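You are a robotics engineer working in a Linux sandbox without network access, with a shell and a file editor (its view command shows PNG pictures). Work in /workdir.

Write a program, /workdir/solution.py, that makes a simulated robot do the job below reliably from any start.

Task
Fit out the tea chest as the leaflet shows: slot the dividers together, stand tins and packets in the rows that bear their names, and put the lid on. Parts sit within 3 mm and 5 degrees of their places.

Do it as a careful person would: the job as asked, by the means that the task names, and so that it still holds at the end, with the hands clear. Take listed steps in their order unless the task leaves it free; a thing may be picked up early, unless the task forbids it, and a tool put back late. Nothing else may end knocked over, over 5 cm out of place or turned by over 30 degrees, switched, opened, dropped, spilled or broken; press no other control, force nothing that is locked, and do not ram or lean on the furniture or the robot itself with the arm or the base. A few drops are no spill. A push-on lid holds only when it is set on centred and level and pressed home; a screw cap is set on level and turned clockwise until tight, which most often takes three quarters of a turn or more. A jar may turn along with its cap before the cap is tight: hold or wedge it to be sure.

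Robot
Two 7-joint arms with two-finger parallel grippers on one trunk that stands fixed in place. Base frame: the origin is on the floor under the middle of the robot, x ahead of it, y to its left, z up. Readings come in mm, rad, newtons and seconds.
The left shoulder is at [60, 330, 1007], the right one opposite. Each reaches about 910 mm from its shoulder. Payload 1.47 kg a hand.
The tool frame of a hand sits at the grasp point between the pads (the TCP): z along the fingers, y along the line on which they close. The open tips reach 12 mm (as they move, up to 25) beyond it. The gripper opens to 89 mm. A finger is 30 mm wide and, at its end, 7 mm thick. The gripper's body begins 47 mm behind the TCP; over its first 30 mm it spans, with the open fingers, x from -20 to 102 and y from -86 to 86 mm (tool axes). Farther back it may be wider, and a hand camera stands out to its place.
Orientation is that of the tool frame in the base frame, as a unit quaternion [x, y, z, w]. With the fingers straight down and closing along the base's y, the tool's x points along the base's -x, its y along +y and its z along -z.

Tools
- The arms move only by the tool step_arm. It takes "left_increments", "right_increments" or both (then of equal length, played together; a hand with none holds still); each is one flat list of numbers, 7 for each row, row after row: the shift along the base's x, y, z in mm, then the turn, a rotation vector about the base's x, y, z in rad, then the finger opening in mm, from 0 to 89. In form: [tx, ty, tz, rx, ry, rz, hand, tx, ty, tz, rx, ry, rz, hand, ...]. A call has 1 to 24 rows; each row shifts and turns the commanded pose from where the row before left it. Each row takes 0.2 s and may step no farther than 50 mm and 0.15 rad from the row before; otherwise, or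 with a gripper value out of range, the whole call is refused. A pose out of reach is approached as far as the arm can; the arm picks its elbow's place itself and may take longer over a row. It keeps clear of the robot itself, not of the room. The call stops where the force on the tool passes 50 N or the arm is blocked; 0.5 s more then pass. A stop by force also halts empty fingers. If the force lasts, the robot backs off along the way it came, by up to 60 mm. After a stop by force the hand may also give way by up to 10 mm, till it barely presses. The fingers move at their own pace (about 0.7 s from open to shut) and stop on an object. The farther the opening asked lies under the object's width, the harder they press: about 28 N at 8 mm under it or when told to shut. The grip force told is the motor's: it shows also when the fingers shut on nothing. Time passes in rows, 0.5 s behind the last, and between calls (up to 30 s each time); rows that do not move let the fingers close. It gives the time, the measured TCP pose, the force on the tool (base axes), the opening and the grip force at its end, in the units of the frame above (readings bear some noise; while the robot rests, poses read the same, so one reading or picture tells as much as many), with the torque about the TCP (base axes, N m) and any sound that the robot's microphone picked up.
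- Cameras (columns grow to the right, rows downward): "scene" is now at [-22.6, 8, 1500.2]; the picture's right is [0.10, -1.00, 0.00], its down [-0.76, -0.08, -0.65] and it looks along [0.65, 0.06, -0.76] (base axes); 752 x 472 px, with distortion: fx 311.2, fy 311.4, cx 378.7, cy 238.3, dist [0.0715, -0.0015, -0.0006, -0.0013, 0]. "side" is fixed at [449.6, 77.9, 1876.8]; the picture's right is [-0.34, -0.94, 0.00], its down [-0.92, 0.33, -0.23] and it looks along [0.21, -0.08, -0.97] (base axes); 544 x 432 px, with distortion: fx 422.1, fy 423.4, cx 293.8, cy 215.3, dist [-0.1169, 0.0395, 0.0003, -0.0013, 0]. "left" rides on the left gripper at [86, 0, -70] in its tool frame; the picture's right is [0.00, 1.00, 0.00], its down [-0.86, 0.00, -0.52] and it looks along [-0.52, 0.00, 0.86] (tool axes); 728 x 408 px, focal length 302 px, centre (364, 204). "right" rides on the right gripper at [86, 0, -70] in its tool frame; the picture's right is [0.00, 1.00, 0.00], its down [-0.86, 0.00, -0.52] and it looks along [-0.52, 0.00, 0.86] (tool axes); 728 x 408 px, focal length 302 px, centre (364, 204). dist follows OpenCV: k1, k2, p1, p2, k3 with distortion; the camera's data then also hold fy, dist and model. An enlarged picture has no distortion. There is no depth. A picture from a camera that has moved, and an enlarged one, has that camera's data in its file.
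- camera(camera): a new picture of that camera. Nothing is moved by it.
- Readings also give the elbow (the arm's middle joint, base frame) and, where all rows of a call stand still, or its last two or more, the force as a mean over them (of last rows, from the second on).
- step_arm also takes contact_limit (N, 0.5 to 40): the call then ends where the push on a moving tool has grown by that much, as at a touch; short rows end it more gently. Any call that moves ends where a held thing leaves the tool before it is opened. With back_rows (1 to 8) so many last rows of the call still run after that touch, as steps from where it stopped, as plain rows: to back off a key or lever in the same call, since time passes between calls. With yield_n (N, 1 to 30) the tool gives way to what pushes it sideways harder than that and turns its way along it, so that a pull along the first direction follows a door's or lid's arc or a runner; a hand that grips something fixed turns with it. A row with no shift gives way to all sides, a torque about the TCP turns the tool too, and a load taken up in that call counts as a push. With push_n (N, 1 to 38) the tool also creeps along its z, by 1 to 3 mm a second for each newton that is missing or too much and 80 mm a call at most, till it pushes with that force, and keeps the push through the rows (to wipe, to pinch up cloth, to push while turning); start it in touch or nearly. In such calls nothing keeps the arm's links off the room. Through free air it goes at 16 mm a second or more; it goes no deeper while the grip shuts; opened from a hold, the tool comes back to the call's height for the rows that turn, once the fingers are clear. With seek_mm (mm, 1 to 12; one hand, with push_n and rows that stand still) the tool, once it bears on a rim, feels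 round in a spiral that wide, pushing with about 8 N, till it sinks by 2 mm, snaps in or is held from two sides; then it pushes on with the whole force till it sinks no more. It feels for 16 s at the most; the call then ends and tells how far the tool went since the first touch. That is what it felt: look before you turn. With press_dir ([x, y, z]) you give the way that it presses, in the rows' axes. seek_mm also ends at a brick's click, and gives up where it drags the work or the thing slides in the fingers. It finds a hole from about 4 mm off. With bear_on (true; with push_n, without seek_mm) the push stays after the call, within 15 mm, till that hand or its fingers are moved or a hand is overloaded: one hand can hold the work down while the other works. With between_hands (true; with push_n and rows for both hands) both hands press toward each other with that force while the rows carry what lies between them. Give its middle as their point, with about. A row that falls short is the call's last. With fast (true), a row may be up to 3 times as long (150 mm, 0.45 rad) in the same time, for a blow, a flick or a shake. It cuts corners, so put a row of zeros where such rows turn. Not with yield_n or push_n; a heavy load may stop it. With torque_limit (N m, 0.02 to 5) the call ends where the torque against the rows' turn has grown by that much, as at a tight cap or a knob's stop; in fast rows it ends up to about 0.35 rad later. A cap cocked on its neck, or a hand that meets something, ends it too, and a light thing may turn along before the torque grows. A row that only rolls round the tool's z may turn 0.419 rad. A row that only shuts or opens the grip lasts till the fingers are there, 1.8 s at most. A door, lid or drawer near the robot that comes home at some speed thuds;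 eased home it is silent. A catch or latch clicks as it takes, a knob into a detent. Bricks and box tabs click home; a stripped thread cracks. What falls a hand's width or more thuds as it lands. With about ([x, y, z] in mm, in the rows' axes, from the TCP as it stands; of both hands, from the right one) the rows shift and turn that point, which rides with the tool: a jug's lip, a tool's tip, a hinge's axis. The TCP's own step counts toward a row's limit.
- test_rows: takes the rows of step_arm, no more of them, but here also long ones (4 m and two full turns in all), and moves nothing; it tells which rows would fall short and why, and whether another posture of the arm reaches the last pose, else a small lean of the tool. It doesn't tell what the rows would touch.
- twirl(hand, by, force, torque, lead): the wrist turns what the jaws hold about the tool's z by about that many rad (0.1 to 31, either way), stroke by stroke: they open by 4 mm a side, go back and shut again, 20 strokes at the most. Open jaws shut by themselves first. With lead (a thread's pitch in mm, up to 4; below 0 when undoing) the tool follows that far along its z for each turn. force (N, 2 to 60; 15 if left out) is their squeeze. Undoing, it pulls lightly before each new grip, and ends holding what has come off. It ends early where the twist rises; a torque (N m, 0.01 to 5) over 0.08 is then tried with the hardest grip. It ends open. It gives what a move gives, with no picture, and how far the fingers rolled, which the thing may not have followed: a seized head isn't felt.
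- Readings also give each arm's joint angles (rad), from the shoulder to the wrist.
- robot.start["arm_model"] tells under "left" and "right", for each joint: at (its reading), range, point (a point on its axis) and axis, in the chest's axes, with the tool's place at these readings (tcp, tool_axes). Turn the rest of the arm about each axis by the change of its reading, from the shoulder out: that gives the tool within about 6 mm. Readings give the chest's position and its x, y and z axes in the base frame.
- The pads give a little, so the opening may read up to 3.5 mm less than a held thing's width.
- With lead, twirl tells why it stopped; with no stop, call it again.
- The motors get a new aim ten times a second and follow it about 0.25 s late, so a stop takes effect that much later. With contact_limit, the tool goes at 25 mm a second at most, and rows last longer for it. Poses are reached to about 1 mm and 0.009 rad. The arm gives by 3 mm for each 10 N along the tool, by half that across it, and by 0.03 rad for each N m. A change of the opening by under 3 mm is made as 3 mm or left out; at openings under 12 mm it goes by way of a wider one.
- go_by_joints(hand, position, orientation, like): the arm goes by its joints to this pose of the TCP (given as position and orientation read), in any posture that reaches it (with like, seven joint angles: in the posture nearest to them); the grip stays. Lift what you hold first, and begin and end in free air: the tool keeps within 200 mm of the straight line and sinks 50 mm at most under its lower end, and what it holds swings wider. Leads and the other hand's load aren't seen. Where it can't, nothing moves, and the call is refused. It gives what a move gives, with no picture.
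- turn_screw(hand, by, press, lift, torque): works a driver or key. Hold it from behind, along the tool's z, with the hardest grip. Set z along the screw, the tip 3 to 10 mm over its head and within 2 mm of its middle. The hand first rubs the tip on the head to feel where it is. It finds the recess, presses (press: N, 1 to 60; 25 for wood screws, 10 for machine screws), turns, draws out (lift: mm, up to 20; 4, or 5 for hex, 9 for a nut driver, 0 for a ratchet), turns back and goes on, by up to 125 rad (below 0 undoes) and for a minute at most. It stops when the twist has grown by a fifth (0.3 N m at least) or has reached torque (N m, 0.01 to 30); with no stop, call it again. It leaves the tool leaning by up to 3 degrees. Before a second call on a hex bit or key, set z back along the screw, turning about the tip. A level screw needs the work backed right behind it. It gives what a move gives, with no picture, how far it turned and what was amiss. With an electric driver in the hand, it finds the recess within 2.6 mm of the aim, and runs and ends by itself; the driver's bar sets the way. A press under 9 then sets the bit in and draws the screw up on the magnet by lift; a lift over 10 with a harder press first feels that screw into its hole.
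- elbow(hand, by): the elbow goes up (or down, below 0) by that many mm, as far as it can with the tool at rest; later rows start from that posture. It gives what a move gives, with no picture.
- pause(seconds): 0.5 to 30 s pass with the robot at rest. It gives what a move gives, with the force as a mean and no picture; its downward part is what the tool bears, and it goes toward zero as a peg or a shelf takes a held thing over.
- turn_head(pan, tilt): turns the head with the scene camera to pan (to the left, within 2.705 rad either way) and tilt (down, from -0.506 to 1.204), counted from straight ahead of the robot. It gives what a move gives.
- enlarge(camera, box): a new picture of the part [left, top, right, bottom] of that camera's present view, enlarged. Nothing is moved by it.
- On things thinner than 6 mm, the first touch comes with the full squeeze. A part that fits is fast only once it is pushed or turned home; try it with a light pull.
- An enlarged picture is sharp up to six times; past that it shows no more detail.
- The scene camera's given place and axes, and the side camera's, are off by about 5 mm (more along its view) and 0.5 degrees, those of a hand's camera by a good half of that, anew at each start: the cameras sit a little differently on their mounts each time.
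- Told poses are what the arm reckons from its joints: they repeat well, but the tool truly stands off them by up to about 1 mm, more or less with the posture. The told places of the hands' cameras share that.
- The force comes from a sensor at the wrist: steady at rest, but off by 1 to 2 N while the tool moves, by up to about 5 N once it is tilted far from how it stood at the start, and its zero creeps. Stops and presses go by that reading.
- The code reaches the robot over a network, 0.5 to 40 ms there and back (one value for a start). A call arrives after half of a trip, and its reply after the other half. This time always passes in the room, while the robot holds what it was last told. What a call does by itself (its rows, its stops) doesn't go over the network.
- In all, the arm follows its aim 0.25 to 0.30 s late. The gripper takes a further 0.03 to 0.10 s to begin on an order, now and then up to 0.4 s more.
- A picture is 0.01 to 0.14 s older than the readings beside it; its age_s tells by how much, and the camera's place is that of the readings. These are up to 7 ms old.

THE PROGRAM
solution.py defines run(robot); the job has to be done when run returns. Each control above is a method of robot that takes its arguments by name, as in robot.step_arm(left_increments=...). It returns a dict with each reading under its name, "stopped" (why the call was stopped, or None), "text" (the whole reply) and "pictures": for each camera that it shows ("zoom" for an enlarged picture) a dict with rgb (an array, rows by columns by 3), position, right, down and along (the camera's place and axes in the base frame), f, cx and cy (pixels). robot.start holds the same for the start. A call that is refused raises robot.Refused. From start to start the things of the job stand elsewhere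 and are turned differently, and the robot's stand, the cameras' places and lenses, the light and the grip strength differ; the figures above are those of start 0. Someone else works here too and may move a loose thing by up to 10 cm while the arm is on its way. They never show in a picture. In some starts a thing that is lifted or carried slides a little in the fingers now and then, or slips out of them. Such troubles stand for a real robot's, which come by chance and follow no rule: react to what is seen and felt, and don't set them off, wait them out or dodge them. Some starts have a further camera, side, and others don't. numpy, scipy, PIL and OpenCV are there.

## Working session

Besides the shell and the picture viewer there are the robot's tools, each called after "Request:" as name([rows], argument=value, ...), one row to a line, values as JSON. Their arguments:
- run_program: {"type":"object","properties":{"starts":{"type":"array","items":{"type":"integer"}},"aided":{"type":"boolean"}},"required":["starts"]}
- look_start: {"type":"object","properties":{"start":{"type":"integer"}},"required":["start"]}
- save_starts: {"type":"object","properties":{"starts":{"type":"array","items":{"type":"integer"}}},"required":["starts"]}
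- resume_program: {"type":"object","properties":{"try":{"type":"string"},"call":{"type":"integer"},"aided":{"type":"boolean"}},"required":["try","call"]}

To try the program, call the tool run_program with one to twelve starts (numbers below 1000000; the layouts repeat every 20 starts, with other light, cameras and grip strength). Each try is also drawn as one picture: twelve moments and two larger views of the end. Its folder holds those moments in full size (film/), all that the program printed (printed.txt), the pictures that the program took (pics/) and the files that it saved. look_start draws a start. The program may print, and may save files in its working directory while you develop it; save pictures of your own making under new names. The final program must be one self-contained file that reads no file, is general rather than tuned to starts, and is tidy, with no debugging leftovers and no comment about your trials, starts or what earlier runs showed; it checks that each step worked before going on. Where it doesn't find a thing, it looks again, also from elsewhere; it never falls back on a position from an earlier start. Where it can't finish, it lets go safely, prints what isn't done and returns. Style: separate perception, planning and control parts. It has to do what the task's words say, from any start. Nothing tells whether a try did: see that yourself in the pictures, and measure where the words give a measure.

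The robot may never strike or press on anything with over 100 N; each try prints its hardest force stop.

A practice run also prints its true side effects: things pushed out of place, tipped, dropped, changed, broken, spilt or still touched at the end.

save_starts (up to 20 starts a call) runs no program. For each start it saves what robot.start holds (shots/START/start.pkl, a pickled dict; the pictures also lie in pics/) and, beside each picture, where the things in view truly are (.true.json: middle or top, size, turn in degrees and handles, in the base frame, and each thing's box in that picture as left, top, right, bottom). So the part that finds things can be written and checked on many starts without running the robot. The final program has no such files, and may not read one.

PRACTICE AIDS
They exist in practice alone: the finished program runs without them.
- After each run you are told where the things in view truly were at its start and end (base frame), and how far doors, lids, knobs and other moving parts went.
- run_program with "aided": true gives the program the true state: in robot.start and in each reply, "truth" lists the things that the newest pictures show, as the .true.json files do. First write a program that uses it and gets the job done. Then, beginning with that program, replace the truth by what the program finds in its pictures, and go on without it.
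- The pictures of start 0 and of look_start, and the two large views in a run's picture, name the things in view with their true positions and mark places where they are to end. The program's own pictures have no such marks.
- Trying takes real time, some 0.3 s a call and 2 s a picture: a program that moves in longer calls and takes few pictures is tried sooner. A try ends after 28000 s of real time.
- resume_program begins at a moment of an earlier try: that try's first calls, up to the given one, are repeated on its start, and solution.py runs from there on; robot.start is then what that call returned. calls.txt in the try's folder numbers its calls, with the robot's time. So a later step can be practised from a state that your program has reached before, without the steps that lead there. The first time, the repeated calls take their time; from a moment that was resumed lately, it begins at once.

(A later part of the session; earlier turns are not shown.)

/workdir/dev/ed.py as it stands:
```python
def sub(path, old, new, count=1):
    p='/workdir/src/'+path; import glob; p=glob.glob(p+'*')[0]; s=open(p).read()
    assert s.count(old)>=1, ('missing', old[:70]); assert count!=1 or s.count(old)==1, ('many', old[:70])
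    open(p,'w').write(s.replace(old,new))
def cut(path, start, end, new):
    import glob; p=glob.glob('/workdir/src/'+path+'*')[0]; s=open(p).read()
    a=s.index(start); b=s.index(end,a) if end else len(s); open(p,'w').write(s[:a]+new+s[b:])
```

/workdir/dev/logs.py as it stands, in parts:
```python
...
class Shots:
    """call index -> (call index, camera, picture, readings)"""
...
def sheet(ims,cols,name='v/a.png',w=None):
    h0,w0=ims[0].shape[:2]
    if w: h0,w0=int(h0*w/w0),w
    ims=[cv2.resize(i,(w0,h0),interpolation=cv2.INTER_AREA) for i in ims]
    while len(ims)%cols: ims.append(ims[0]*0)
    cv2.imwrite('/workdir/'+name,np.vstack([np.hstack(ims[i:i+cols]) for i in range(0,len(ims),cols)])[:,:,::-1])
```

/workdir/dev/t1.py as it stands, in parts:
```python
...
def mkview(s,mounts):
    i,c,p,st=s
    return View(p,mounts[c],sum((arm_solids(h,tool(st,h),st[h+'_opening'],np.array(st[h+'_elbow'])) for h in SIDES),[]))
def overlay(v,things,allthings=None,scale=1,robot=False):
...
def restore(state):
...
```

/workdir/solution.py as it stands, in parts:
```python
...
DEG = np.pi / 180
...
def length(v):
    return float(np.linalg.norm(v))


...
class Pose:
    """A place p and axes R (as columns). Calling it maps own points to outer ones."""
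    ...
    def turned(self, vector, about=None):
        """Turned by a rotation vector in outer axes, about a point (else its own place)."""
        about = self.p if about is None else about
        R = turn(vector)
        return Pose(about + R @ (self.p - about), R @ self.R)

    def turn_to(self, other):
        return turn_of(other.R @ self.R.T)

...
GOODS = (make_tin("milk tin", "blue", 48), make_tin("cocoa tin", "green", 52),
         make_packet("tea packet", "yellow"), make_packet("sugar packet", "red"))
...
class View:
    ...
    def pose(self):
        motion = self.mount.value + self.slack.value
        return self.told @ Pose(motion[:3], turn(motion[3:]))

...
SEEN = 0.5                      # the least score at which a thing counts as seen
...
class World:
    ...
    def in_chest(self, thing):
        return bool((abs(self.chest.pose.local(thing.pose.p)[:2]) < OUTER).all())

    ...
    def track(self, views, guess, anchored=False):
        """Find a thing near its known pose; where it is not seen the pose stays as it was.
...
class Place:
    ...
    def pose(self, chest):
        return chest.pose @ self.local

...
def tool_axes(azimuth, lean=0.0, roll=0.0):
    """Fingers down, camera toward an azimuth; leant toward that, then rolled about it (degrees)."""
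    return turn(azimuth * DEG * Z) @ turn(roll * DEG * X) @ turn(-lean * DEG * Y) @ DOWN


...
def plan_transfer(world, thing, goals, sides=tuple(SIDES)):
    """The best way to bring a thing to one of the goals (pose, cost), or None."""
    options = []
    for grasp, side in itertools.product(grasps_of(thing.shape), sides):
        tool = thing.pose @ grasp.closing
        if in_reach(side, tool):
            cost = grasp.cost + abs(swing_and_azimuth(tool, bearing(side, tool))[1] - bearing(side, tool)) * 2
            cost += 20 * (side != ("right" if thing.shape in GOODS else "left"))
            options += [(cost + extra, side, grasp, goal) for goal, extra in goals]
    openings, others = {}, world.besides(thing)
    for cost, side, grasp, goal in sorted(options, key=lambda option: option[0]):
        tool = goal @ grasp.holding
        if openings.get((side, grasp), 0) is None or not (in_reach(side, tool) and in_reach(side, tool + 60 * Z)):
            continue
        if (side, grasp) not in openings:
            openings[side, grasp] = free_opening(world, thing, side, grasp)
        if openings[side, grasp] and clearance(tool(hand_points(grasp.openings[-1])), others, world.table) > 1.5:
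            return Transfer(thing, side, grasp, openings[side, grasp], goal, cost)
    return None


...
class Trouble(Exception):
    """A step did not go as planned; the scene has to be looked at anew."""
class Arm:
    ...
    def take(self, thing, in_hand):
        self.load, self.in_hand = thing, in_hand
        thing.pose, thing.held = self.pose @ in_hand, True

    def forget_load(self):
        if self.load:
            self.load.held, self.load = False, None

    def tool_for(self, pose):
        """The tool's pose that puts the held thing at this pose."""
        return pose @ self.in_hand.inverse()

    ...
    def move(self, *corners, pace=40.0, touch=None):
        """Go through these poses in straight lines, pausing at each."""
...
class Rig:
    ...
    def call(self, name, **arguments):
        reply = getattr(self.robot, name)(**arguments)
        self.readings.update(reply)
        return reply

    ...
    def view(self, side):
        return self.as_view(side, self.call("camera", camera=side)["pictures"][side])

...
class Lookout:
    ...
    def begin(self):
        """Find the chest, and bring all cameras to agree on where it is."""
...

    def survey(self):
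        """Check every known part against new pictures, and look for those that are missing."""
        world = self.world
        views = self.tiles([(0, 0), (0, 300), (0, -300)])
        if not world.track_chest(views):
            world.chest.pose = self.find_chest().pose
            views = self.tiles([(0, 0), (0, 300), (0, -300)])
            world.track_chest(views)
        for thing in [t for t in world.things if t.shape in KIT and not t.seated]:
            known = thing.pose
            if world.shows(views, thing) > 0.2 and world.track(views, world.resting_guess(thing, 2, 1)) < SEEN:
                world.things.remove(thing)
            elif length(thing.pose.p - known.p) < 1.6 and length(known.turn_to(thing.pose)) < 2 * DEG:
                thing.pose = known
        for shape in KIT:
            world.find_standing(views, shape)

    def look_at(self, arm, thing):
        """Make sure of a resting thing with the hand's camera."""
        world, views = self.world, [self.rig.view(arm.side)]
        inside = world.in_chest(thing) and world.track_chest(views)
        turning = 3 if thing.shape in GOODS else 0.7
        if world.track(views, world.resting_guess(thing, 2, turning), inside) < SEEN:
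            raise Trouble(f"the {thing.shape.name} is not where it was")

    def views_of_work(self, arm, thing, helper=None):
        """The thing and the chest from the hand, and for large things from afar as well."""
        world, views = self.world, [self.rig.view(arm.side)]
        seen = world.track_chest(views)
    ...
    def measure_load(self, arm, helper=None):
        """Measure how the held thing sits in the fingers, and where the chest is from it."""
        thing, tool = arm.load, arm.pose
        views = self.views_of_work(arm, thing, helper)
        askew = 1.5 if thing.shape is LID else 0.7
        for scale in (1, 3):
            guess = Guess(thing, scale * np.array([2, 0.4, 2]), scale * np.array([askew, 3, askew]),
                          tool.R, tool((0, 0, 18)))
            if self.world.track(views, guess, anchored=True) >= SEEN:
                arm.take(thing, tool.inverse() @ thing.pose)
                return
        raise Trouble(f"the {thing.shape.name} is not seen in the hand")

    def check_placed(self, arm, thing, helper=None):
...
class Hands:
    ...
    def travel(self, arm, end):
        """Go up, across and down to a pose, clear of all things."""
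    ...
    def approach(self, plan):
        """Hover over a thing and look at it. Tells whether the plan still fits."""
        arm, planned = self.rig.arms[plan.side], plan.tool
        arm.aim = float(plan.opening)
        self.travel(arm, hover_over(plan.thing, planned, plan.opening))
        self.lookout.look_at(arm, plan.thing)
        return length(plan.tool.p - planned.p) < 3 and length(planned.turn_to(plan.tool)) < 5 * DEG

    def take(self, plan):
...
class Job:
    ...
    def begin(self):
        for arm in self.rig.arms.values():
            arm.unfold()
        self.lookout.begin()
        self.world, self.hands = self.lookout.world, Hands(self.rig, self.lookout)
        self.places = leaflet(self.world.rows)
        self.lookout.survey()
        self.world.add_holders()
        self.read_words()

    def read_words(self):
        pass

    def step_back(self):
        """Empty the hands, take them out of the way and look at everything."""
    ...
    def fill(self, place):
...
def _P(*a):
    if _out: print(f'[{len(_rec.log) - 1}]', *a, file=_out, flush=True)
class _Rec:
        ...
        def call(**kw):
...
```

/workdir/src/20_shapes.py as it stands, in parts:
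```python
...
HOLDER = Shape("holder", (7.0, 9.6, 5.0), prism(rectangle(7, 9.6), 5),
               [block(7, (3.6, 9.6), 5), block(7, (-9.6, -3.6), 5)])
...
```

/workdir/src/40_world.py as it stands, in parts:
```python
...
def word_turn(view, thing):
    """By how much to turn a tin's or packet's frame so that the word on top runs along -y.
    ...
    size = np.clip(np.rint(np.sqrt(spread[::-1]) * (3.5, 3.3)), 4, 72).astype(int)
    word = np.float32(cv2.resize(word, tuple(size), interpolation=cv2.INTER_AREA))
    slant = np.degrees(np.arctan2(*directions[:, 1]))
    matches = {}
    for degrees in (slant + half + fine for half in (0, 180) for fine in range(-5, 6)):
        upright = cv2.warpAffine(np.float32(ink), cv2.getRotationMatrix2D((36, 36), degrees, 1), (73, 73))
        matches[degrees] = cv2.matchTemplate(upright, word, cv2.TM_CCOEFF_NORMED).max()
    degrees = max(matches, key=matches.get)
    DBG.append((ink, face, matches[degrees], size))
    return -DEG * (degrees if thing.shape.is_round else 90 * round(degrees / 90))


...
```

```bash
cd /workdir; python3 - <<'E'
exec(open('dev/ed.py').read())
sub('40',"""    DBG.append((ink, face, matches[degrees], size))
""","""    if matches[degrees] < 0.4:
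        return None
""")
sub('65',"""            raise Trouble(f"the {thing.shape.name} is not where it was")

    def views_of_work""","""            raise Trouble(f"the {thing.shape.name} is not where it was")
        if thing.shape in GOODS:
            thing.pose = thing.pose.turned((word_turn(views[0], thing) or 0) * thing.pose.z)

    def views_of_work""")
sub('65',"""            if self.world.track(views, guess, anchored=True) >= SEEN:
                arm.take""","""            if self.world.track(views, guess, anchored=True) >= SEEN:
                rolled = word_turn(views[0], thing) if thing.shape.is_round else None
                if rolled and np.cos(rolled) > np.cos(20 * DEG):
                    thing.pose = thing.pose.turned(rolled * thing.pose.z)
                arm.take""")
sub('80',"""        self.read_words()

    def read_words(self):
        pass
""","")
sub('50',"""            options += [(cost + extra, side, grasp, goal) for goal, extra in goals]""",
"""            options += [(cost + extra + 2 * swing, side, grasp, goal) for (goal, extra), swing in zip(goals, swings)]""")
sub('50',"""    options = []
    for grasp, side""","""    options, swings = [], [length(thing.pose.turn_to(goal)) for goal, _ in goals]
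    for grasp, side""")
sub('65',"""    def survey(self):""","""    def views_from_above(self):
        \"\"\"The table from the hands' cameras, which see what the head's can't.\"\"\"
        views = []
        for side, aside in (("left", (300, 60)), ("right", (-330, -120))):
            arm = self.rig.arms[side]
            for y in aside:
                arm.move(Pose(self.world.chest.pose.p + (-10, y, 200), tool_axes(0, 22)))
                views.append(self.rig.view(side))
            arm.move(arm.home)
        return views

    def survey(self):""")
E
cat > dev/e5.py <<'E'

# ---- experiment: tumble goods and photograph them ----
def _work(job):
    job.begin(); W=job.world; rnd=np.random.default_rng(int(abs(job.rig.mounts['scene'].value[0])*1e4))
    for place in job.places[:5+int(rnd.integers(0,5))]:
        try: job.fill(place)
        except Trouble: job.step_back()
    job.step_back()
    for k in range(6):
        try:
            loose=[t for t in W.things if t.shape in GOODS and not W.in_chest(t)]
            if not loose: break
            t=loose[rnd.integers(len(loose))]
            plan=plan_transfer(W,t,[(t.pose,0)],('right',))
            if not plan: continue
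            job.hands.approach(plan); job.hands.take(plan); arm=job.rig.arms['right']
            others=[o for o in loose if o is not t]
            if k%2==0 and others: p=others[rnd.integers(len(others))].pose.p+(*rnd.uniform(-35,35,2),62)
            elif k==3: p=t.pose.p+(0,0,40)
            else: p=W.chest.pose.p+(rnd.uniform(-90,60),rnd.uniform(-150,20),34+25+15)
            goal=Pose(p,t.pose.R)
            if k==3: goal=goal.turned(50*DEG*Y)
            job.hands.travel(arm,arm.tool_for(goal)+(0,-30,0))
            arm.forget_load()
            job.rig.call('step_arm',right_increments=[0,15,0,0,0,0,52.,0,20,0,0,0,0,52.,0,20,0,0,0,0,52.,0,20,0,0,0,0,52.])
            W.things.remove(t); arm.aim=60.
            arm.move(arm.pose+60*Z)
        except Trouble as e: pass
        job.step_back(); _P('DATA'); job.lookout.views_from_above()
Job.work=_work
E
./mk; cat dev/e5.py >> solution.py; python3 -c "import solution"
```

```text
1862 solution.py
```

Request:
run_program(starts=[105,108,109,110], aided=true)

```text
start 105: the program ran to its end; ended at 576 s after 419 calls; force stops 0; side effects: none; picture: runs/013_start105/film.png
truly, at the start (base frame, mm): milk tin middle [769.0, -160.0, 752.0], turned -90.0 degrees; milk tin middle [684.0, -312.0, 752.0], turned -90.0 degrees; milk tin middle [599.0, -160.0, 752.0], turned -90.0 degrees; cocoa tin middle [769.0, -236.0, 754.0], turned -90.0 degrees; cocoa tin middle [684.0, -388.0, 754.0], turned -90.0 degrees; cocoa tin middle [599.0, -236.0, 754.0], turned -90.0 degrees; tea packet middle [769.0, -312.0, 753.0], turned -90.0 degrees; tea packet middle [684.0, -160.0, 753.0], turned -90.0 degrees; tea packet middle [599.0, -312.0, 753.0], turned -90.0 degrees; sugar packet middle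 [769.0, -388.0, 753.0], turned -90.0 degrees; sugar packet middle [684.0, -236.0, 753.0], turned -90.0 degrees; sugar packet middle [599.0, -388.0, 753.0], turned -90.0 degrees; long divider middle [819.0, 40.0, 742.0], turned -90.0 degrees; long divider middle [859.0, 40.0, 742.0], turned -90.0 degrees; short divider middle [558.0, 345.0, 742.0], turned -90.0 degrees; short divider middle [594.0, 345.0, 742.0], turned -90.0 degrees
truly, at the end (base frame, mm): milk tin middle [603.0, -57.0, 769.0], turned -92.0 degrees; milk tin middle [750.0, -224.0, 752.0], turned -89.0 degrees; milk tin middle [736.0, 138.0, 760.0], turned -87.0 degrees; cocoa tin middle [867.0, -333.0, 752.0], turned -27.0 degrees; cocoa tin middle [684.0, -388.0, 754.0], turned -90.0 degrees; cocoa tin middle [599.0, -236.0, 754.0], turned -90.0 degrees; tea packet middle [773.0, -279.0, 753.0], turned -64.0 degrees; tea packet middle [796.0, -451.0, 745.0], turned -64.0 degrees; tea packet middle [599.0, -312.0, 753.0], turned -90.0 degrees; sugar packet middle [770.0, -390.0, 753.0], turned -92.0 degrees; sugar packet middle [667.0, 78.0, 778.0], turned -105.0 degrees; sugar packet middle [599.0, -388.0, 753.0], turned -90.0 degrees; long divider middle [637.0, 40.0, 750.0], turned -90.0 degrees; long divider middle [703.0, 40.0, 750.0], turned -90.0 degrees; short divider middle [670.0, 39.0, 750.0], turned -180.0 degrees; short divider middle [670.0, -26.0, 750.0], turned 180.0 degrees
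Not done: milk tin, milk tin, cocoa tin, cocoa tin, cocoa tin, tea packet, tea packet, tea packet, sugar packet, sugar packet, sugar packet, lid.
calls 420 pics 99 cpu 94 sim 575.8

start 108: the program ran to its end; ended at 695 s after 511 calls; force stops 0; side effects: tea milk on the floor; picture: runs/013_start108/film.png
truly, at the start (base frame, mm): milk tin middle [769.0, -160.0, 752.0], turned -90.0 degrees; milk tin middle [684.0, -312.0, 752.0], turned -90.0 degrees; milk tin middle [599.0, -160.0, 752.0], turned -90.0 degrees; cocoa tin middle [769.0, -236.0, 754.0], turned -90.0 degrees; cocoa tin middle [684.0, -388.0, 754.0], turned -90.0 degrees; cocoa tin middle [599.0, -236.0, 754.0], turned -90.0 degrees; tea packet middle [769.0, -312.0, 753.0], turned -90.0 degrees; tea packet middle [684.0, -160.0, 753.0], turned -90.0 degrees; tea packet middle [599.0, -312.0, 753.0], turned -90.0 degrees; sugar packet middle [769.0, -388.0, 753.0], turned -90.0 degrees; sugar packet middle [684.0, -236.0, 753.0], turned -90.0 degrees; sugar packet middle [599.0, -388.0, 753.0], turned -90.0 degrees; long divider middle [819.0, 40.0, 742.0], turned -90.0 degrees; long divider middle [859.0, 40.0, 742.0], turned -90.0 degrees; short divider middle [558.0, 345.0, 742.0], turned -90.0 degrees; short divider middle [594.0, 345.0, 742.0], turned -90.0 degrees
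truly, at the end (base frame, mm): milk tin middle [670.0, 175.0, 760.0], turned -91.0 degrees; milk tin middle [264.0, 68.0, 23.0], turned -35.0 degrees; milk tin middle [735.0, 172.0, 760.0], turned -91.0 degrees; cocoa tin middle [734.0, 106.0, 762.0], turned -91.0 degrees; cocoa tin middle [759.0, -130.0, 752.0], turned -117.0 degrees; cocoa tin middle [599.0, -236.0, 754.0], turned -90.0 degrees; tea packet middle [769.0, -312.0, 753.0], turned -90.0 degrees; tea packet middle [688.0, -103.0, 750.0], turned 89.0 degrees; tea packet middle [600.0, -289.0, 753.0], turned -113.0 degrees; sugar packet middle [630.0, -31.0, 786.0], turned -178.0 degrees; sugar packet middle [737.0, -31.0, 758.0], turned -2.0 degrees; sugar packet middle [599.0, -399.0, 753.0], turned -79.0 degrees; long divider middle [634.0, 76.0, 750.0], turned -92.0 degrees; long divider middle [700.0, 74.0, 750.0], turned -92.0 degrees; short divider middle [667.0, 75.0, 750.0], turned 178.0 degrees; short divider middle [665.0, 9.0, 750.0], turned 178.0 degrees
Not done: long divider, long divider, short divider, short divider, short divider, milk tin, milk tin, cocoa tin, cocoa tin, cocoa tin, tea packet, tea packet, tea packet, sugar packet, sugar packet, sugar packet, lid.
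calls 512 pics 117 cpu 112 sim 694.9

start 109: the program ran to its end; ended at 429 s after 307 calls; force stops 0; side effects: tea cocoa on the floor; tea cocoa on the floor; tea milk is still touched; tea tea is still touched; tea sugar is still touched; picture: runs/013_start109/film.png
truly, at the start (base frame, mm): milk tin middle [769.0, -160.0, 752.0], turned -90.0 degrees; milk tin middle [684.0, -312.0, 752.0], turned -90.0 degrees; milk tin middle [599.0, -160.0, 752.0], turned -90.0 degrees; cocoa tin middle [769.0, -236.0, 754.0], turned -90.0 degrees; cocoa tin middle [684.0, -388.0, 754.0], turned -90.0 degrees; cocoa tin middle [599.0, -236.0, 754.0], turned -90.0 degrees; tea packet middle [769.0, -312.0, 753.0], turned -90.0 degrees; tea packet middle [684.0, -160.0, 753.0], turned -90.0 degrees; tea packet middle [599.0, -312.0, 753.0], turned -90.0 degrees; sugar packet middle [769.0, -388.0, 753.0], turned -90.0 degrees; sugar packet middle [684.0, -236.0, 753.0], turned -90.0 degrees; sugar packet middle [599.0, -388.0, 753.0], turned -90.0 degrees; long divider middle [819.0, 40.0, 742.0], turned -90.0 degrees; long divider middle [859.0, 40.0, 742.0], turned -90.0 degrees; short divider middle [558.0, 345.0, 742.0], turned -90.0 degrees; short divider middle [594.0, 345.0, 742.0], turned -90.0 degrees
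truly, at the end (base frame, mm): milk tin middle [769.0, -160.0, 752.0], turned -90.0 degrees; milk tin middle [667.0, -177.0, 762.0], turned -109.0 degrees; milk tin middle [599.0, -163.0, 752.0], turned -88.0 degrees; cocoa tin middle [437.0, -293.0, 24.0], turned 122.0 degrees; cocoa tin middle [556.0, -350.0, 24.0], turned -73.0 degrees; cocoa tin middle [599.0, -236.0, 754.0], turned -90.0 degrees; tea packet middle [769.0, -312.0, 753.0], turned -90.0 degrees; tea packet middle [702.0, -127.0, 752.0], turned -90.0 degrees; tea packet middle [599.0, -312.0, 753.0], turned -90.0 degrees; sugar packet middle [769.0, -388.0, 753.0], turned -90.0 degrees; sugar packet middle [720.0, -178.0, 753.0], turned -162.0 degrees; sugar packet middle [599.0, -388.0, 753.0], turned -90.0 degrees; long divider middle [636.0, 40.0, 750.0], turned -90.0 degrees; long divider middle [702.0, 40.0, 750.0], turned -90.0 degrees; short divider middle [558.0, 345.0, 742.0], turned -90.0 degrees; short divider middle [669.0, 106.0, 750.0], turned 180.0 degrees
Stopped: the right arm fell short.
Not done: short divider, milk tin, milk tin, milk tin, cocoa tin, cocoa tin, cocoa tin, tea packet, tea packet, tea packet, sugar packet, sugar packet, sugar packet, lid.
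calls 308 pics 70 cpu 70 sim 428.5

start 110: the program ran to its end; ended at 436 s after 317 calls; force stops 0; side effects: tea milk is still touched; picture: runs/013_start110/film.png
truly, at the start (base frame, mm): milk tin middle [769.0, -160.0, 752.0], turned -90.0 degrees; milk tin middle [684.0, -312.0, 752.0], turned -90.0 degrees; milk tin middle [599.0, -160.0, 752.0], turned -90.0 degrees; cocoa tin middle [769.0, -236.0, 754.0], turned -90.0 degrees; cocoa tin middle [684.0, -388.0, 754.0], turned -90.0 degrees; cocoa tin middle [599.0, -236.0, 754.0], turned -90.0 degrees; tea packet middle [769.0, -312.0, 753.0], turned -90.0 degrees; tea packet middle [684.0, -160.0, 753.0], turned -90.0 degrees; tea packet middle [599.0, -312.0, 753.0], turned -90.0 degrees; sugar packet middle [769.0, -388.0, 753.0], turned -90.0 degrees; sugar packet middle [684.0, -236.0, 753.0], turned -90.0 degrees; sugar packet middle [599.0, -388.0, 753.0], turned -90.0 degrees; long divider middle [819.0, 40.0, 742.0], turned -90.0 degrees; long divider middle [859.0, 40.0, 742.0], turned -90.0 degrees; short divider middle [558.0, 345.0, 742.0], turned -90.0 degrees; short divider middle [594.0, 345.0, 742.0], turned -90.0 degrees
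truly, at the end (base frame, mm): milk tin middle [691.0, 37.0, 787.0], turned -117.0 degrees; milk tin middle [684.0, -312.0, 752.0], turned -90.0 degrees; milk tin middle [879.0, -158.0, 751.0], turned 137.0 degrees; cocoa tin middle [769.0, -236.0, 754.0], turned -90.0 degrees; cocoa tin middle [684.0, -388.0, 754.0], turned -90.0 degrees; cocoa tin middle [649.0, -142.0, 751.0], turned -144.0 degrees; tea packet middle [769.0, -312.0, 753.0], turned -90.0 degrees; tea packet middle [698.0, -172.0, 750.0], turned 111.0 degrees; tea packet middle [667.0, 82.0, 770.0], turned -89.0 degrees; sugar packet middle [769.0, -388.0, 753.0], turned -90.0 degrees; sugar packet middle [684.0, -236.0, 753.0], turned -90.0 degrees; sugar packet middle [599.0, -388.0, 753.0], turned -90.0 degrees; long divider middle [637.0, 40.0, 750.0], turned -90.0 degrees; long divider middle [703.0, 40.0, 750.0], turned -90.0 degrees; short divider middle [670.0, 106.0, 750.0], turned -180.0 degrees; short divider middle [670.0, -27.0, 750.0], turned -180.0 degrees
Stopped: the right arm fell short.
Not done: short divider, milk tin, milk tin, milk tin, cocoa tin, cocoa tin, cocoa tin, tea packet, tea packet, tea packet, sugar packet, sugar packet, sugar packet, lid.
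calls 318 pics 71 cpu 76 sim 435.8
```

```bash
cd /workdir; for s in 105 108 109 110; do echo == $s; grep -E "TROUBLE|FILL|SURVEYED|REFUSED|DATA" runs/013_start$s/notes.txt | cut -c1-170; done
```

```text
== 105
[23] SURVEYED missing [] cpu 23
[23] FILL long divider [-33.   0.  22.] cpu 23
[73] FILLED misfit [0.0, 74.68]
[73] FILL long divider [33.  0. 22.] cpu 27
[119] FILLED misfit [22.0, 0.0]
[119] FILL short divider [  0. -66.  22.] cpu 30
[165] FILLED misfit [0.0, 129.11, 124.35]
[165] FILL short divider [ 0.  0. 22.] cpu 35
[211] FILLED misfit [22.0, 0.0, 102.45]
[211] FILL short divider [ 0. 66. 22.] cpu 39
[256] FILLED misfit [44.0, 22.0, 0.0]
[256] FILL milk tin [66. 99. 32.] cpu 43
[271] FILLED misfit [0.28, 151.55, 100.49]
[277] SURVEYED missing [] cpu 50
[292] SURVEYED missing ['cocoa tin'] cpu 57
[292] DATA
[316] SURVEYED missing ['cocoa tin', 'sugar packet'] cpu 64
[316] DATA
[341] SURVEYED missing ['cocoa tin', 'sugar packet'] cpu 71
[341] DATA
[353] TROUBLE the tea packet is not where it was
[359] SURVEYED missing ['cocoa tin', 'sugar packet'] cpu 79
[359] DATA
[384] SURVEYED missing ['cocoa tin', 'sugar packet'] cpu 86
[384] DATA
[409] SURVEYED missing ['milk tin', 'cocoa tin', 'sugar packet'] cpu 93
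[409] DATA
== 108
[23] SURVEYED missing [] cpu 23
[23] FILL long divider [-33.   0.  22.] cpu 23
[69] FILLED misfit [74.32, 0.0]
[69] FILL long divider [33.  0. 22.] cpu 26
[119] FILLED misfit [0.0, 22.0]
[119] FILL short divider [  0. -66.  22.] cpu 30
[164] FILLED misfit [0.0, 129.24, 124.42]
[164] FILL short divider [ 0.  0. 22.] cpu 34
[206] FILLED misfit [22.0, 0.0, 102.52]
[206] FILL short divider [ 0. 66. 22.] cpu 38
[291] FILLED misfit [44.0, 22.0, 0.0]
[291] FILL milk tin [66. 99. 32.] cpu 44
[307] FILLED misfit [0.16, 151.56, 100.6]
[307] FILL milk tin [ 0. 99. 32.] cpu 46
[320] FILLED misfit [22.09, 150.16, 0.2]
[320] FILL milk tin [-66.  99.  32.] cpu 48
[327] TROUBLE the milk tin slipped out of the fingers
[333] SURVEYED missing [] cpu 54
[333] FILL cocoa tin [66. 33. 34.] cpu 54
[347] FILLED misfit [112.88, 112.88, 0.31]
[353] SURVEYED missing [] cpu 60
[368] SURVEYED missing ['tea packet', 'sugar packet'] cpu 66
[368] DATA
[398] SURVEYED missing ['milk tin', 'tea packet', 'sugar packet'] cpu 79
[398] DATA
[423] SURVEYED missing ['milk tin', 'cocoa tin', 'tea packet', 'sugar packet'] cpu 87
[423] DATA
[451] SURVEYED missing ['milk tin', 'cocoa tin', 'tea packet', 'sugar packet'] cpu 94
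[451] DATA
[476] SURVEYED missing ['milk tin', 'milk tin', 'cocoa tin', 'tea packet', 'sugar packet'] cpu 103
[476] DATA
[501] SURVEYED missing ['milk tin', 'milk tin', 'cocoa tin', 'tea packet', 'sugar packet', 'sugar packet'] cpu 111
[501] DATA
== 109
[23] SURVEYED missing ['short divider'] cpu 23
[23] FILL long divider [-33.   0.  22.] cpu 23
[72] FILLED misfit [0.0, 74.47]
[72] FILL long divider [33.  0. 22.] cpu 27
[119] FILLED misfit [22.0, 0.0]
[119] FILL short divider [  0. -66.  22.] cpu 30
[131] TROUBLE the short divider slipped out of the fingers
[138] SURVEYED missing [] cpu 39
[138] FILL short divider [ 0.  0. 22.] cpu 39
[181] FILLED misfit [106.69, 100.99, 0.0]
[181] FILL short divider [ 0. 66. 22.] cpu 43
[224] FILLED misfit [86.34, 0.0, 22.0]
[231] SURVEYED missing [] cpu 53
[233] TROUBLE the cocoa tin is not where it was
[239] SURVEYED missing [] cpu 59
[239] DATA
[263] SURVEYED missing ['cocoa tin'] cpu 64
[263] DATA
[287] SURVEYED missing ['cocoa tin', 'cocoa tin'] cpu 69
[287] DATA
[307] TROUBLE the right arm fell short
== 110
[23] SURVEYED missing [] cpu 23
[23] FILL long divider [-33.   0.  22.] cpu 23
[68] FILLED misfit [74.67, 0.0]
[68] FILL long divider [33.  0. 22.] cpu 26
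[115] FILLED misfit [0.0, 22.0]
[115] FILL short divider [  0. -66.  22.] cpu 30
[161] FILLED misfit [0.0, 124.66, 129.41]
[161] FILL short divider [ 0.  0. 22.] cpu 34
[172] TROUBLE the short divider slipped out of the fingers
[179] SURVEYED missing [] cpu 43
[179] FILL short divider [ 0. 66. 22.] cpu 43
[227] FILLED misfit [44.0, 80.86, 0.0]
[234] SURVEYED missing [] cpu 52
[248] SURVEYED missing ['cocoa tin', 'tea packet'] cpu 59
[248] DATA
[273] SURVEYED missing ['cocoa tin', 'tea packet'] cpu 66
[273] DATA
[297] SURVEYED missing ['milk tin', 'cocoa tin', 'tea packet'] cpu 75
[297] DATA
[317] TROUBLE the right arm fell short
```

```bash
cd /workdir; ./nt 013_start109 119 138 | grep -v "track \(milk\|cocoa\|tea\|sugar\)"; echo; ./nt 013_start110 161 179 | grep -v "track \(milk\|cocoa\|tea\|sugar\)"; cat > dev/t15.py <<'E'
exec(open('/workdir/dev/t1.py').read())
ims=[]
for a in sys.argv[2:]:
    run,c=a.split(':'); S=Shots(run); ims.append(S[int(c)][2]['rgb'])
sheet(ims,int(sys.argv[1]))
E
python3 dev/t15.py 2 013_start109:137 013_start110:178 013_start109:136 013_start110:177
```

```text
[119] track long d n3 0.69 [703.8 39.6 750.3] yaw -89.9 up [-3. 0.1] d [0.5 0.7 0.1] [3. -0.1 0. ] | [-1.8 -0.6 -0.3] yaw -90.0 tilt 0
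[119] FILLED misfit [22.0, 0.0]
[119] FILL short divider [0. -66. 22.] cpu 30
[121] l t161 n29 [-110. 275.1 -11.3] -> [592.4 328.6 791.2] F [0.5 0.2 0.5] op 22.8 
[122] track short n1 0.76 [593.3 340. 741.8] yaw -89.9 up [0. -0.] d [-0.1 -0. 0. ] [0. 0. -0.2] | [0.7 5. 0.2] yaw -90.0 tilt 0
[122] approach True
[123] l t162 n1 [0.9 0.2 0.7] -> [593.9 328. 792.5] F [0.6 0.2 0.6] op 22.8 
[124] l t164 n6 [-0.6 5.6 -24.7] -> [594.1 334.2 768.2] F [0.5 0.2 0.5] op 22.8 
[125] l t165 n1 [-0.8 -0.6 -0.4] -> [593.1 333.3 768. ] F [0.5 0.2 0.4] op 22.8 
[126] l t166 n1 [0. 0. 0.] -> [593.1 333. 767.1] F [1.1 0.2 0.1] op 6.0 
[127] l t167 n3 [0.4 0.1 4. ] -> [593.3 333.2 771.2] F [0.5 0.1 -0.1] op 6.0 [593.5 340.2 745.9] yaw -89.9 up [0. -0.] | [-0.5 4.8 0.1] yaw -90.0 tilt 1
[128] l t168 n3 [0.2 0. 4. ] -> [593.5 333.2 775.2] F [0.2 0.2 -0.1] op 6.0 [593.7 340.2 749.9] yaw -89.9 up [0.1 -0.1] | [0.3 4.8 0.1] yaw -90.0 tilt 1
[129] l t170 n3 [0.1 0.1 4. ] -> [593.5 333.2 779.2] F [0. 0.1 -0.3] op 6.0 [593.7 340.2 753.9] yaw -89.9 up [0.1 -0.1] | [0.3 4.8 0.1] yaw -90.0 tilt 1
[130] l t171 n3 [0. 0. 4.] -> [593.6 333.2 782.9] F [0.1 0.2 -0.2] op 6.0 [593.8 340.2 757.6] yaw -89.9 up [0.1 -0.1] | [0.2 4.8 0.4] yaw -90.0 tilt 1
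[130] take None
[131] TROUBLE the short divider slipped out of the fingers
[132] l t176 n12 [-177.3 160. 180.9] -> [430.5 420.1 999.5] F [-0.2 0.4 0.6] op 0.0 
[134] r t180 n15 [-209. -169.6 81.8] -> [429.7 -419.4 1000.3] F [0.1 0.1 -0.3] op 88.8 
[135] SURVEY
[138] track chest n3 0.62 [669.3 39.9 727.3] yaw 0.1 up [-0. 0.] d [-0.7 -0.5 -0.5] [-0. 0. 0.] 
[138] track lid n3 0.64 [985.4 348.2 727.7] yaw -179.9 up [-0. 0.] d [-0. 0.3 -0. ] [-0. -0. 0.1] 
[138] track short n3 0.58 [557.5 339.7 741.8] yaw -89.9 up [0. 0.] d [-0.1 -0.1 -0. ] [-0. 0. -0.1] | [0.5 5.3 0.2] yaw -90.0 tilt 0
[138] track short n3 0.10 [609. 265.6 793.5] yaw -108.2 up [1.7 2.2] d [0. 0. 0.] [0. 0. 0.] | no truth near
[138] track short n3 0.59 [557.5 339.6 741.8] yaw -89.9 up [0. 0.] d [-0. 0.5 -0. ] [-0. 0. -0.1] | [0.5 5.4 0.2] yaw -90.0 tilt 0
[138] track short n3 0.60 [593.7 333. 741.8] yaw -89.9 up [0. 0.] d [-0.1 -0.3 0. ] [-0. 0. -0.1] | [1.3 5. 0.2] yaw -90.0 tilt 0
[138] track short n3 0.56 [629.2 340.1 741.8] yaw -89.9 up [0. 0.] d [-0.1 -0.2 0. ] [-0. 0. 0.] | [-34.2 -2.1 0.2] yaw -90.0 tilt 0
[138] track short n3 0.71 [671.2 -100.2 741.8] yaw -179.8 up [-0.8 0. ] d [-0.1 0.1 0. ] [0. 0.8 0.1] | no truth near
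[138] track short n3 0.61 [655.1 -100. 741.8] yaw 0.3 up [-1.4 -0.6] d [-0.1 -0.3 -0. ] [0.6 -1.4 -0.5] | no truth near
[138] track short n3 0.65 [689.5 -100.2 741.8] yaw -179.9 up [-0.2 0.1] d [0. 0.1 -0. ] [0.1 0.2 0. ] | no truth near
[138] track short n3 0.81 [674. 169.8 741.8] yaw 0.3 up [-0.2 -0.4] d [-0. -0.1 -0. ] [0.4 -0.2 0. ] | no truth near
[138] SURVEYED missing [] cpu 39
[138] FILL short divider [0. 0. 22.] cpu 39

[161] track short n3 0.80 [669.7 -26.6 750. ] yaw -179.8 up [-0. -1.] d [0.4 0.6 0.1] [-1. 0. -0.1] | [-0.7 -1.4 -0. ] yaw -180.0 tilt 0
[161] FILLED misfit [0.0, 124.66, 129.41]
[161] FILL short divider [0. 0. 22.] cpu 34
[162] l t202 n17 [-101. 360.4 -12.2] -> [556.6 333.3 792.5] F [-0.1 -0.7 -0.4] op 22.8 
[163] track short n1 0.82 [557.4 346. 741.5] yaw -89.8 up [-0. -0.] d [0.4 0.7 0. ] [0. -0. -0.] | [0.6 -1. 0.5] yaw -90.0 tilt 0
[163] approach True
[164] l t203 n1 [0.8 1.5 -0.9] -> [557.4 334.1 791.2] F [0.1 -0.3 -0.4] op 22.8 
[165] l t204 n5 [0. 5.5 -23.8] -> [557.8 340.6 767.5] F [0.1 -1.1 0.3] op 22.8 
[166] l t205 n1 [-0.4 -1. -0.1] -> [557.7 339.4 767.1] F [0. -0.7 -0.2] op 22.8 
[167] l t206 n1 [0. 0. 0.] -> [557.7 339.4 767. ] F [0.1 0. 0. ] op 6.1 
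[168] l t207 n3 [0. 0. 4.] -> [557.6 339.4 771.3] F [0.1 0.1 0. ] op 6.1 [557.4 346. 745.8] yaw -89.9 up [-0.1 0.1] | [0.6 -1. 0.2] yaw -90.0 tilt 0
[169] l t208 n3 [0. 0. 4.] -> [557.6 339.6 774.7] F [-0.1 0.1 -0.3] op 6.1 [557.3 346.2 749.2] yaw -89.8 up [-0. -0.] | [0.7 -1.2 0.8] yaw -90.0 tilt 0
[170] l t210 n3 [-0. 0. 4.] -> [557.4 339.8 779.2] F [0. 0. -0.1] op 6.1 [557.1 346.4 753.7] yaw -89.8 up [-0. -0.] | [0.9 -1.4 0.3] yaw -90.0 tilt 0
[171] l t211 n3 [0. 0. 4.] -> [557.2 339.7 782.8] F [-0.1 0. -0.4] op 6.1 [557. 346.3 757.3] yaw -89.9 up [-0.1 0.1] | [1. -1.3 0.7] yaw -90.0 tilt 0
[171] take None
[172] TROUBLE the short divider slipped out of the fingers
[173] l t216 n14 [-137.7 110.7 165.6] -> [429.1 419.2 1000.2] F [-0.2 0.6 0.1] op 0.0 
[175] r t221 n15 [-209. -171.2 83.2] -> [429.8 -420.5 1000.4] F [0.2 -0.2 -0.2] op 88.9 
[176] SURVEY
[179] track chest n3 0.76 [669.9 40.4 727.4] yaw 0.3 up [-0. -0.] d [0. 0.4 -0.1] [0. -0. 0.] 
[179] track lid n3 0.86 [768.3 352.9 727.4] yaw 0.2 up [-0. -0.] d [0.1 0.1 -0.1] [0. -0. 0.] 
[179] track short n3 0.74 [629.4 345.6 741.6] yaw -90.0 up [-0. -0.] d [0. -0. 0.1] [0. -0. -0.3] | no truth near
[179] track short n3 0.31 [568. 315.2 808.7] yaw -98.9 up [1. 1.4] d [0. 0. 0.] [0. 0. 0.] | no truth near
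[179] track short n3 0.70 [629.4 345.7 741.5] yaw -89.7 up [-0. -0.] d [0.2 -0.3 -0. ] [0. -0. 0.1] | no truth near
[179] track short n3 0.71 [557.3 346.5 741.5] yaw -89.8 up [-0. 0.] d [0.2 0.7 -0. ] [-0. -0. 0.] | [0.7 -0.5 0.5] yaw -90.0 tilt 0
[179] track short n3 0.69 [677. -99.6 741.5] yaw -179.7 up [-0.1 -0. ] d [0. 0.1 -0. ] [-0. 0.1 0. ] | no truth near
[179] track short n3 0.69 [662.7 -99.7 741.5] yaw 0.4 up [-0.3 -0. ] d [-0.1 -0.3 -0. ] [0. -0.3 -0. ] | no truth near
[179] track short n3 0.48 [561.9 -6.9 741.5] yaw -90.6 up [0. 0.] d [0. 0. 0.] [0. 0. 0.] | no truth near
[179] SURVEYED missing [] cpu 43
[179] FILL short divider [0. 66. 22.] cpu 43
```

View /workdir/v/a.png

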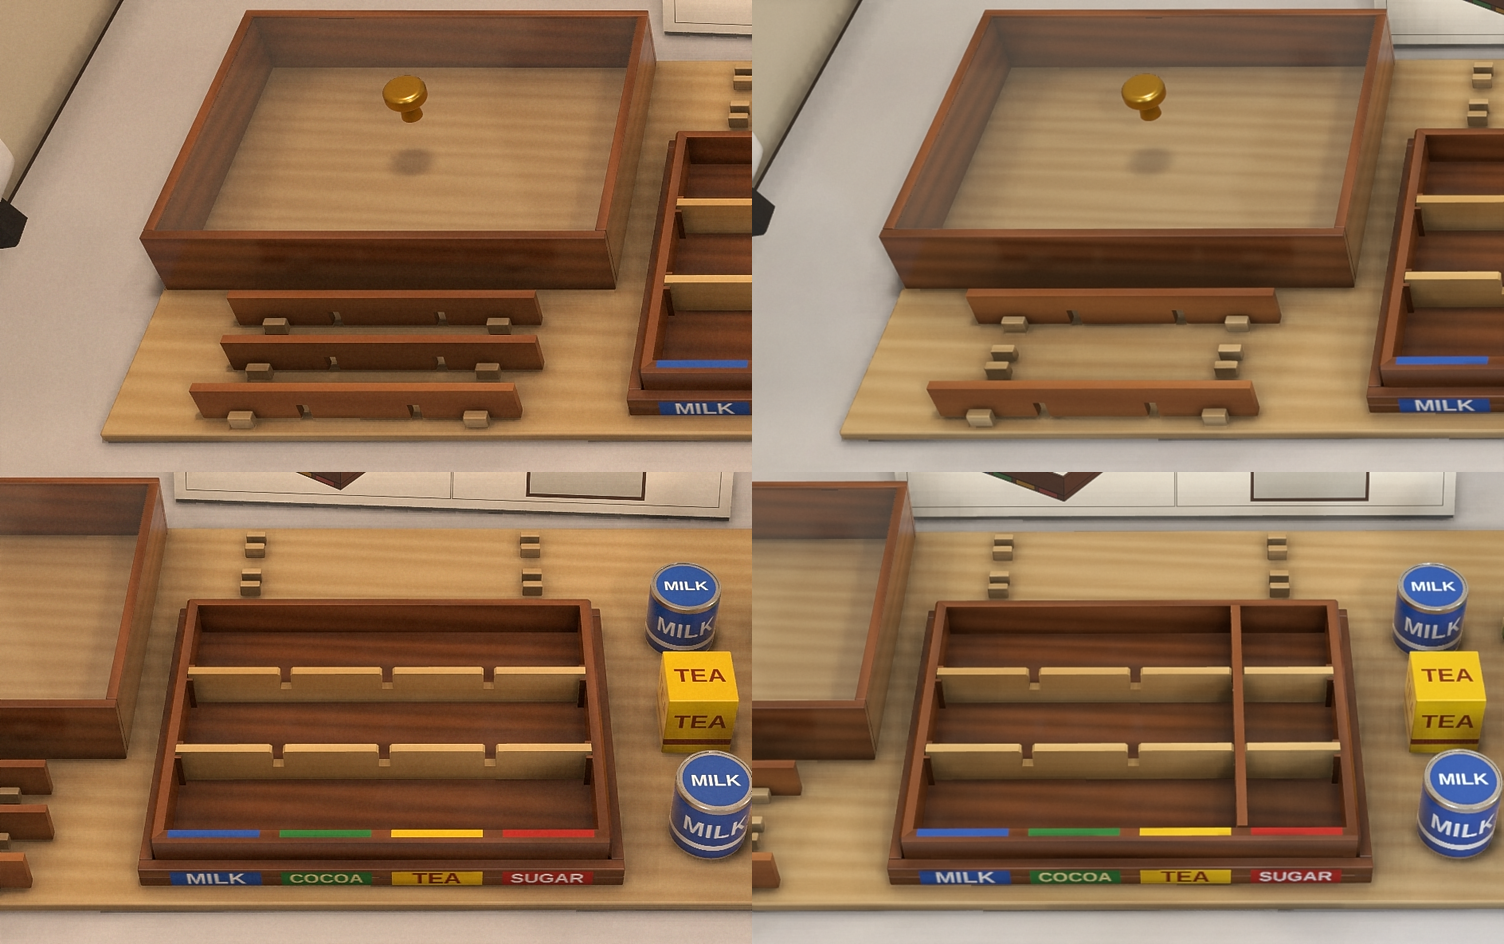

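```bash
cd /workdir; ./nt 013_start109 0 23 | grep -v "track \(milk\|cocoa\|tea\|sugar\)" | grep -v "^\[[0-9]*\] [lr] "; python3 - <<'E'
exec(open('/workdir/dev/t1.py').read())
S=Shots('013_start109'); W,m=restore(S.log[24][2]['state']); print({k:(x.value[:3],x.value[3:]*1e3,x.gains) for k,x in m.items()})
ims=[]
for c in (21,22):
    v=mkview(S[c],m); ims.append(overlay(v,[t for t in W.things if t.shape is not HOLDER],W.things,2))
sheet(ims,1)
E
```

```text
[20] calibrate 5 [669.1 40.1 727.8] yaw 0.1 up [0. 0.] [(array([0.5, 7.6, 16.6]), array([0.9, 8.7, -0.7])), (array([-2.1, -1.8, -1. ]), array([-4.2, -2.2, -3. ])), (array([-1.7, 0.6, -1.2]), array([3.
[20] SURVEY
[23] track chest n3 0.62 [669.3 40.1 727.7] yaw 0.1 up [0. -0.] d [0.2 -0. -0. ] [0. 0. 0.] 
[23] track lid n3 0.58 [768.1 348.4 727.8] yaw -179.7 up [-0. -0.] d [0.2 0.5 0. ] [0. -0. 0.2] 
[23] track lid n3 0.63 [985.5 347.8 727.8] yaw 180.0 up [-0. -0.] d [0.7 -3.3 -0. ] [0. -0. -0.5] 
[23] track lid n3 0.61 [1018.4 315.1 727.8] yaw -89.9 up [-0. -0.] d [0.3 -3.4 -0. ] [0. -0. -0.4] 
[23] track lid n3 0.47 [800.9 315.2 727.8] yaw -89.9 up [0. 0.] d [0. 0. 0.] [0. 0. 0.] 
[23] track lid n3 0.33 [469.2 275.3 727.8] yaw 89.2 up [0. 0.] d [0. 0. 0.] [0. 0. 0.] 
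[23] track long d n3 0.72 [819.5 39.7 741.8] yaw 90.1 up [-0. -0.] d [-0.4 -0.3 -0. ] [0. -0. 0.2] | [-0.5 0.3 0.2] yaw -90.0 tilt 0
[23] track long d n3 0.67 [859.5 39.6 741.8] yaw -89.9 up [0. -0.] d [-0.1 0.3 -0. ] [0. 0. 0.1] | [-0.5 0.4 0.2] yaw -90.0 tilt 0
[23] track long d n3 0.35 [783.5 31.7 741.8] yaw 89.3 up [0. 0.] d [0. 0. 0.] [0. 0. 0.] | [35.5 8.3 0.2] yaw -90.0 tilt 0
[23] track long d n3 0.47 [819.7 -25.5 741.8] yaw 89.9 up [0. 0.] d [0. 0. 0.] [0. 0. 0.] | no truth near
[23] track long d n3 0.72 [819.5 39.8 741.8] yaw -89.9 up [-0. -0.] d [0.4 -15.1 -0. ] [0. -0. 0.1] | [-0.5 0.2 0.2] yaw -90.0 tilt 0
[23] track long d n3 0.52 [859.6 -27. 741.8] yaw -89.9 up [0. 0.] d [-0. -0.2 -0. ] [-0. 0. 0.1] | no truth near
[23] track long d n3 0.72 [819.5 39.6 741.8] yaw 90.1 up [-0. -0.] d [-0.4 17.4 -0. ] [0. -0. 0.2] | [-0.5 0.4 0.2] yaw -90.0 tilt 0
[23] track short n3 0.59 [557.6 339.7 741.8] yaw -89.8 up [0. 0.] d [0. -0.2 -0. ] [-0. 0. 0.] | [0.4 5.3 0.2] yaw -90.0 tilt 0
[23] track short n3 0.81 [674.7 169.3 741.8] yaw 0.2 up [-0.4 2.2] d [0.1 -0.9 0. ] [-2.2 -0.4 0.1] | no truth near
[23] track short n3 0.50 [629.5 340.4 741.8] yaw -89.8 up [0. 0.] d [0. 0. 0.] [0. 0. 0.] | [-35.5 4.6 0.2] yaw -90.0 tilt 0
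[23] track short n3 0.69 [676.8 -100.1 741.8] yaw -179.9 up [-0.3 0.2] d [0. 0.1 -0. ] [0.2 0.3 0.1] | no truth near
[23] track short n3 0.51 [593.5 340. 741.8] yaw -89.8 up [0. 0.] d [-0.1 0.1 -0. ] [-0. 0. 0.2] | [0.5 5. 0.2] yaw -90.0 tilt 0
[23] track short n3 0.65 [659.8 -99.8 741.8] yaw 0.1 up [-0.2 -0.9] d [0. -0.2 0. ] [0.9 -0.2 -0.4] | no truth near
[23] track short n3 0.63 [691.8 -100.1 741.8] yaw -179.9 up [-0.5 0.2] d [-0. 0.1 0. ] [0.2 0.5 0.1] | no truth near
[23] track short n3 0.50 [692.4 169.8 741.8] yaw 0.2 up [-0.4 0.3] d [-0. -0.4 -0. ] [-0.3 -0.4 0.1] | no truth near
[23] track short n3 0.56 [659. 169.6 741.8] yaw -179.7 up [0. 0.6] d [-0.1 0.5 0. ] [0.6 -0.1 -0.2] | no truth near
[23] SURVEYED missing ['short divider'] cpu 23
[23] FILL long divider [-33. 0. 22.] cpu 23
{'scene': (array([ 0.53,  7.58, 16.64]), array([ 0.91,  8.67, -0.7 ]), array([0.97, 1.  , 1.04], dtype=float32)), 'left': (array([-2.15, -1.84, -1.  ]), array([-4.23, -2.23, -3.01]), array([0.99, 1.  , 0.98], dtype=float32)), 'right': (array([-1.65,  0.64, -1.15]), array([3.01, 0.92, 2.6 ]), array([1.05, 1.  , 0.97], dtype=float32))}
```

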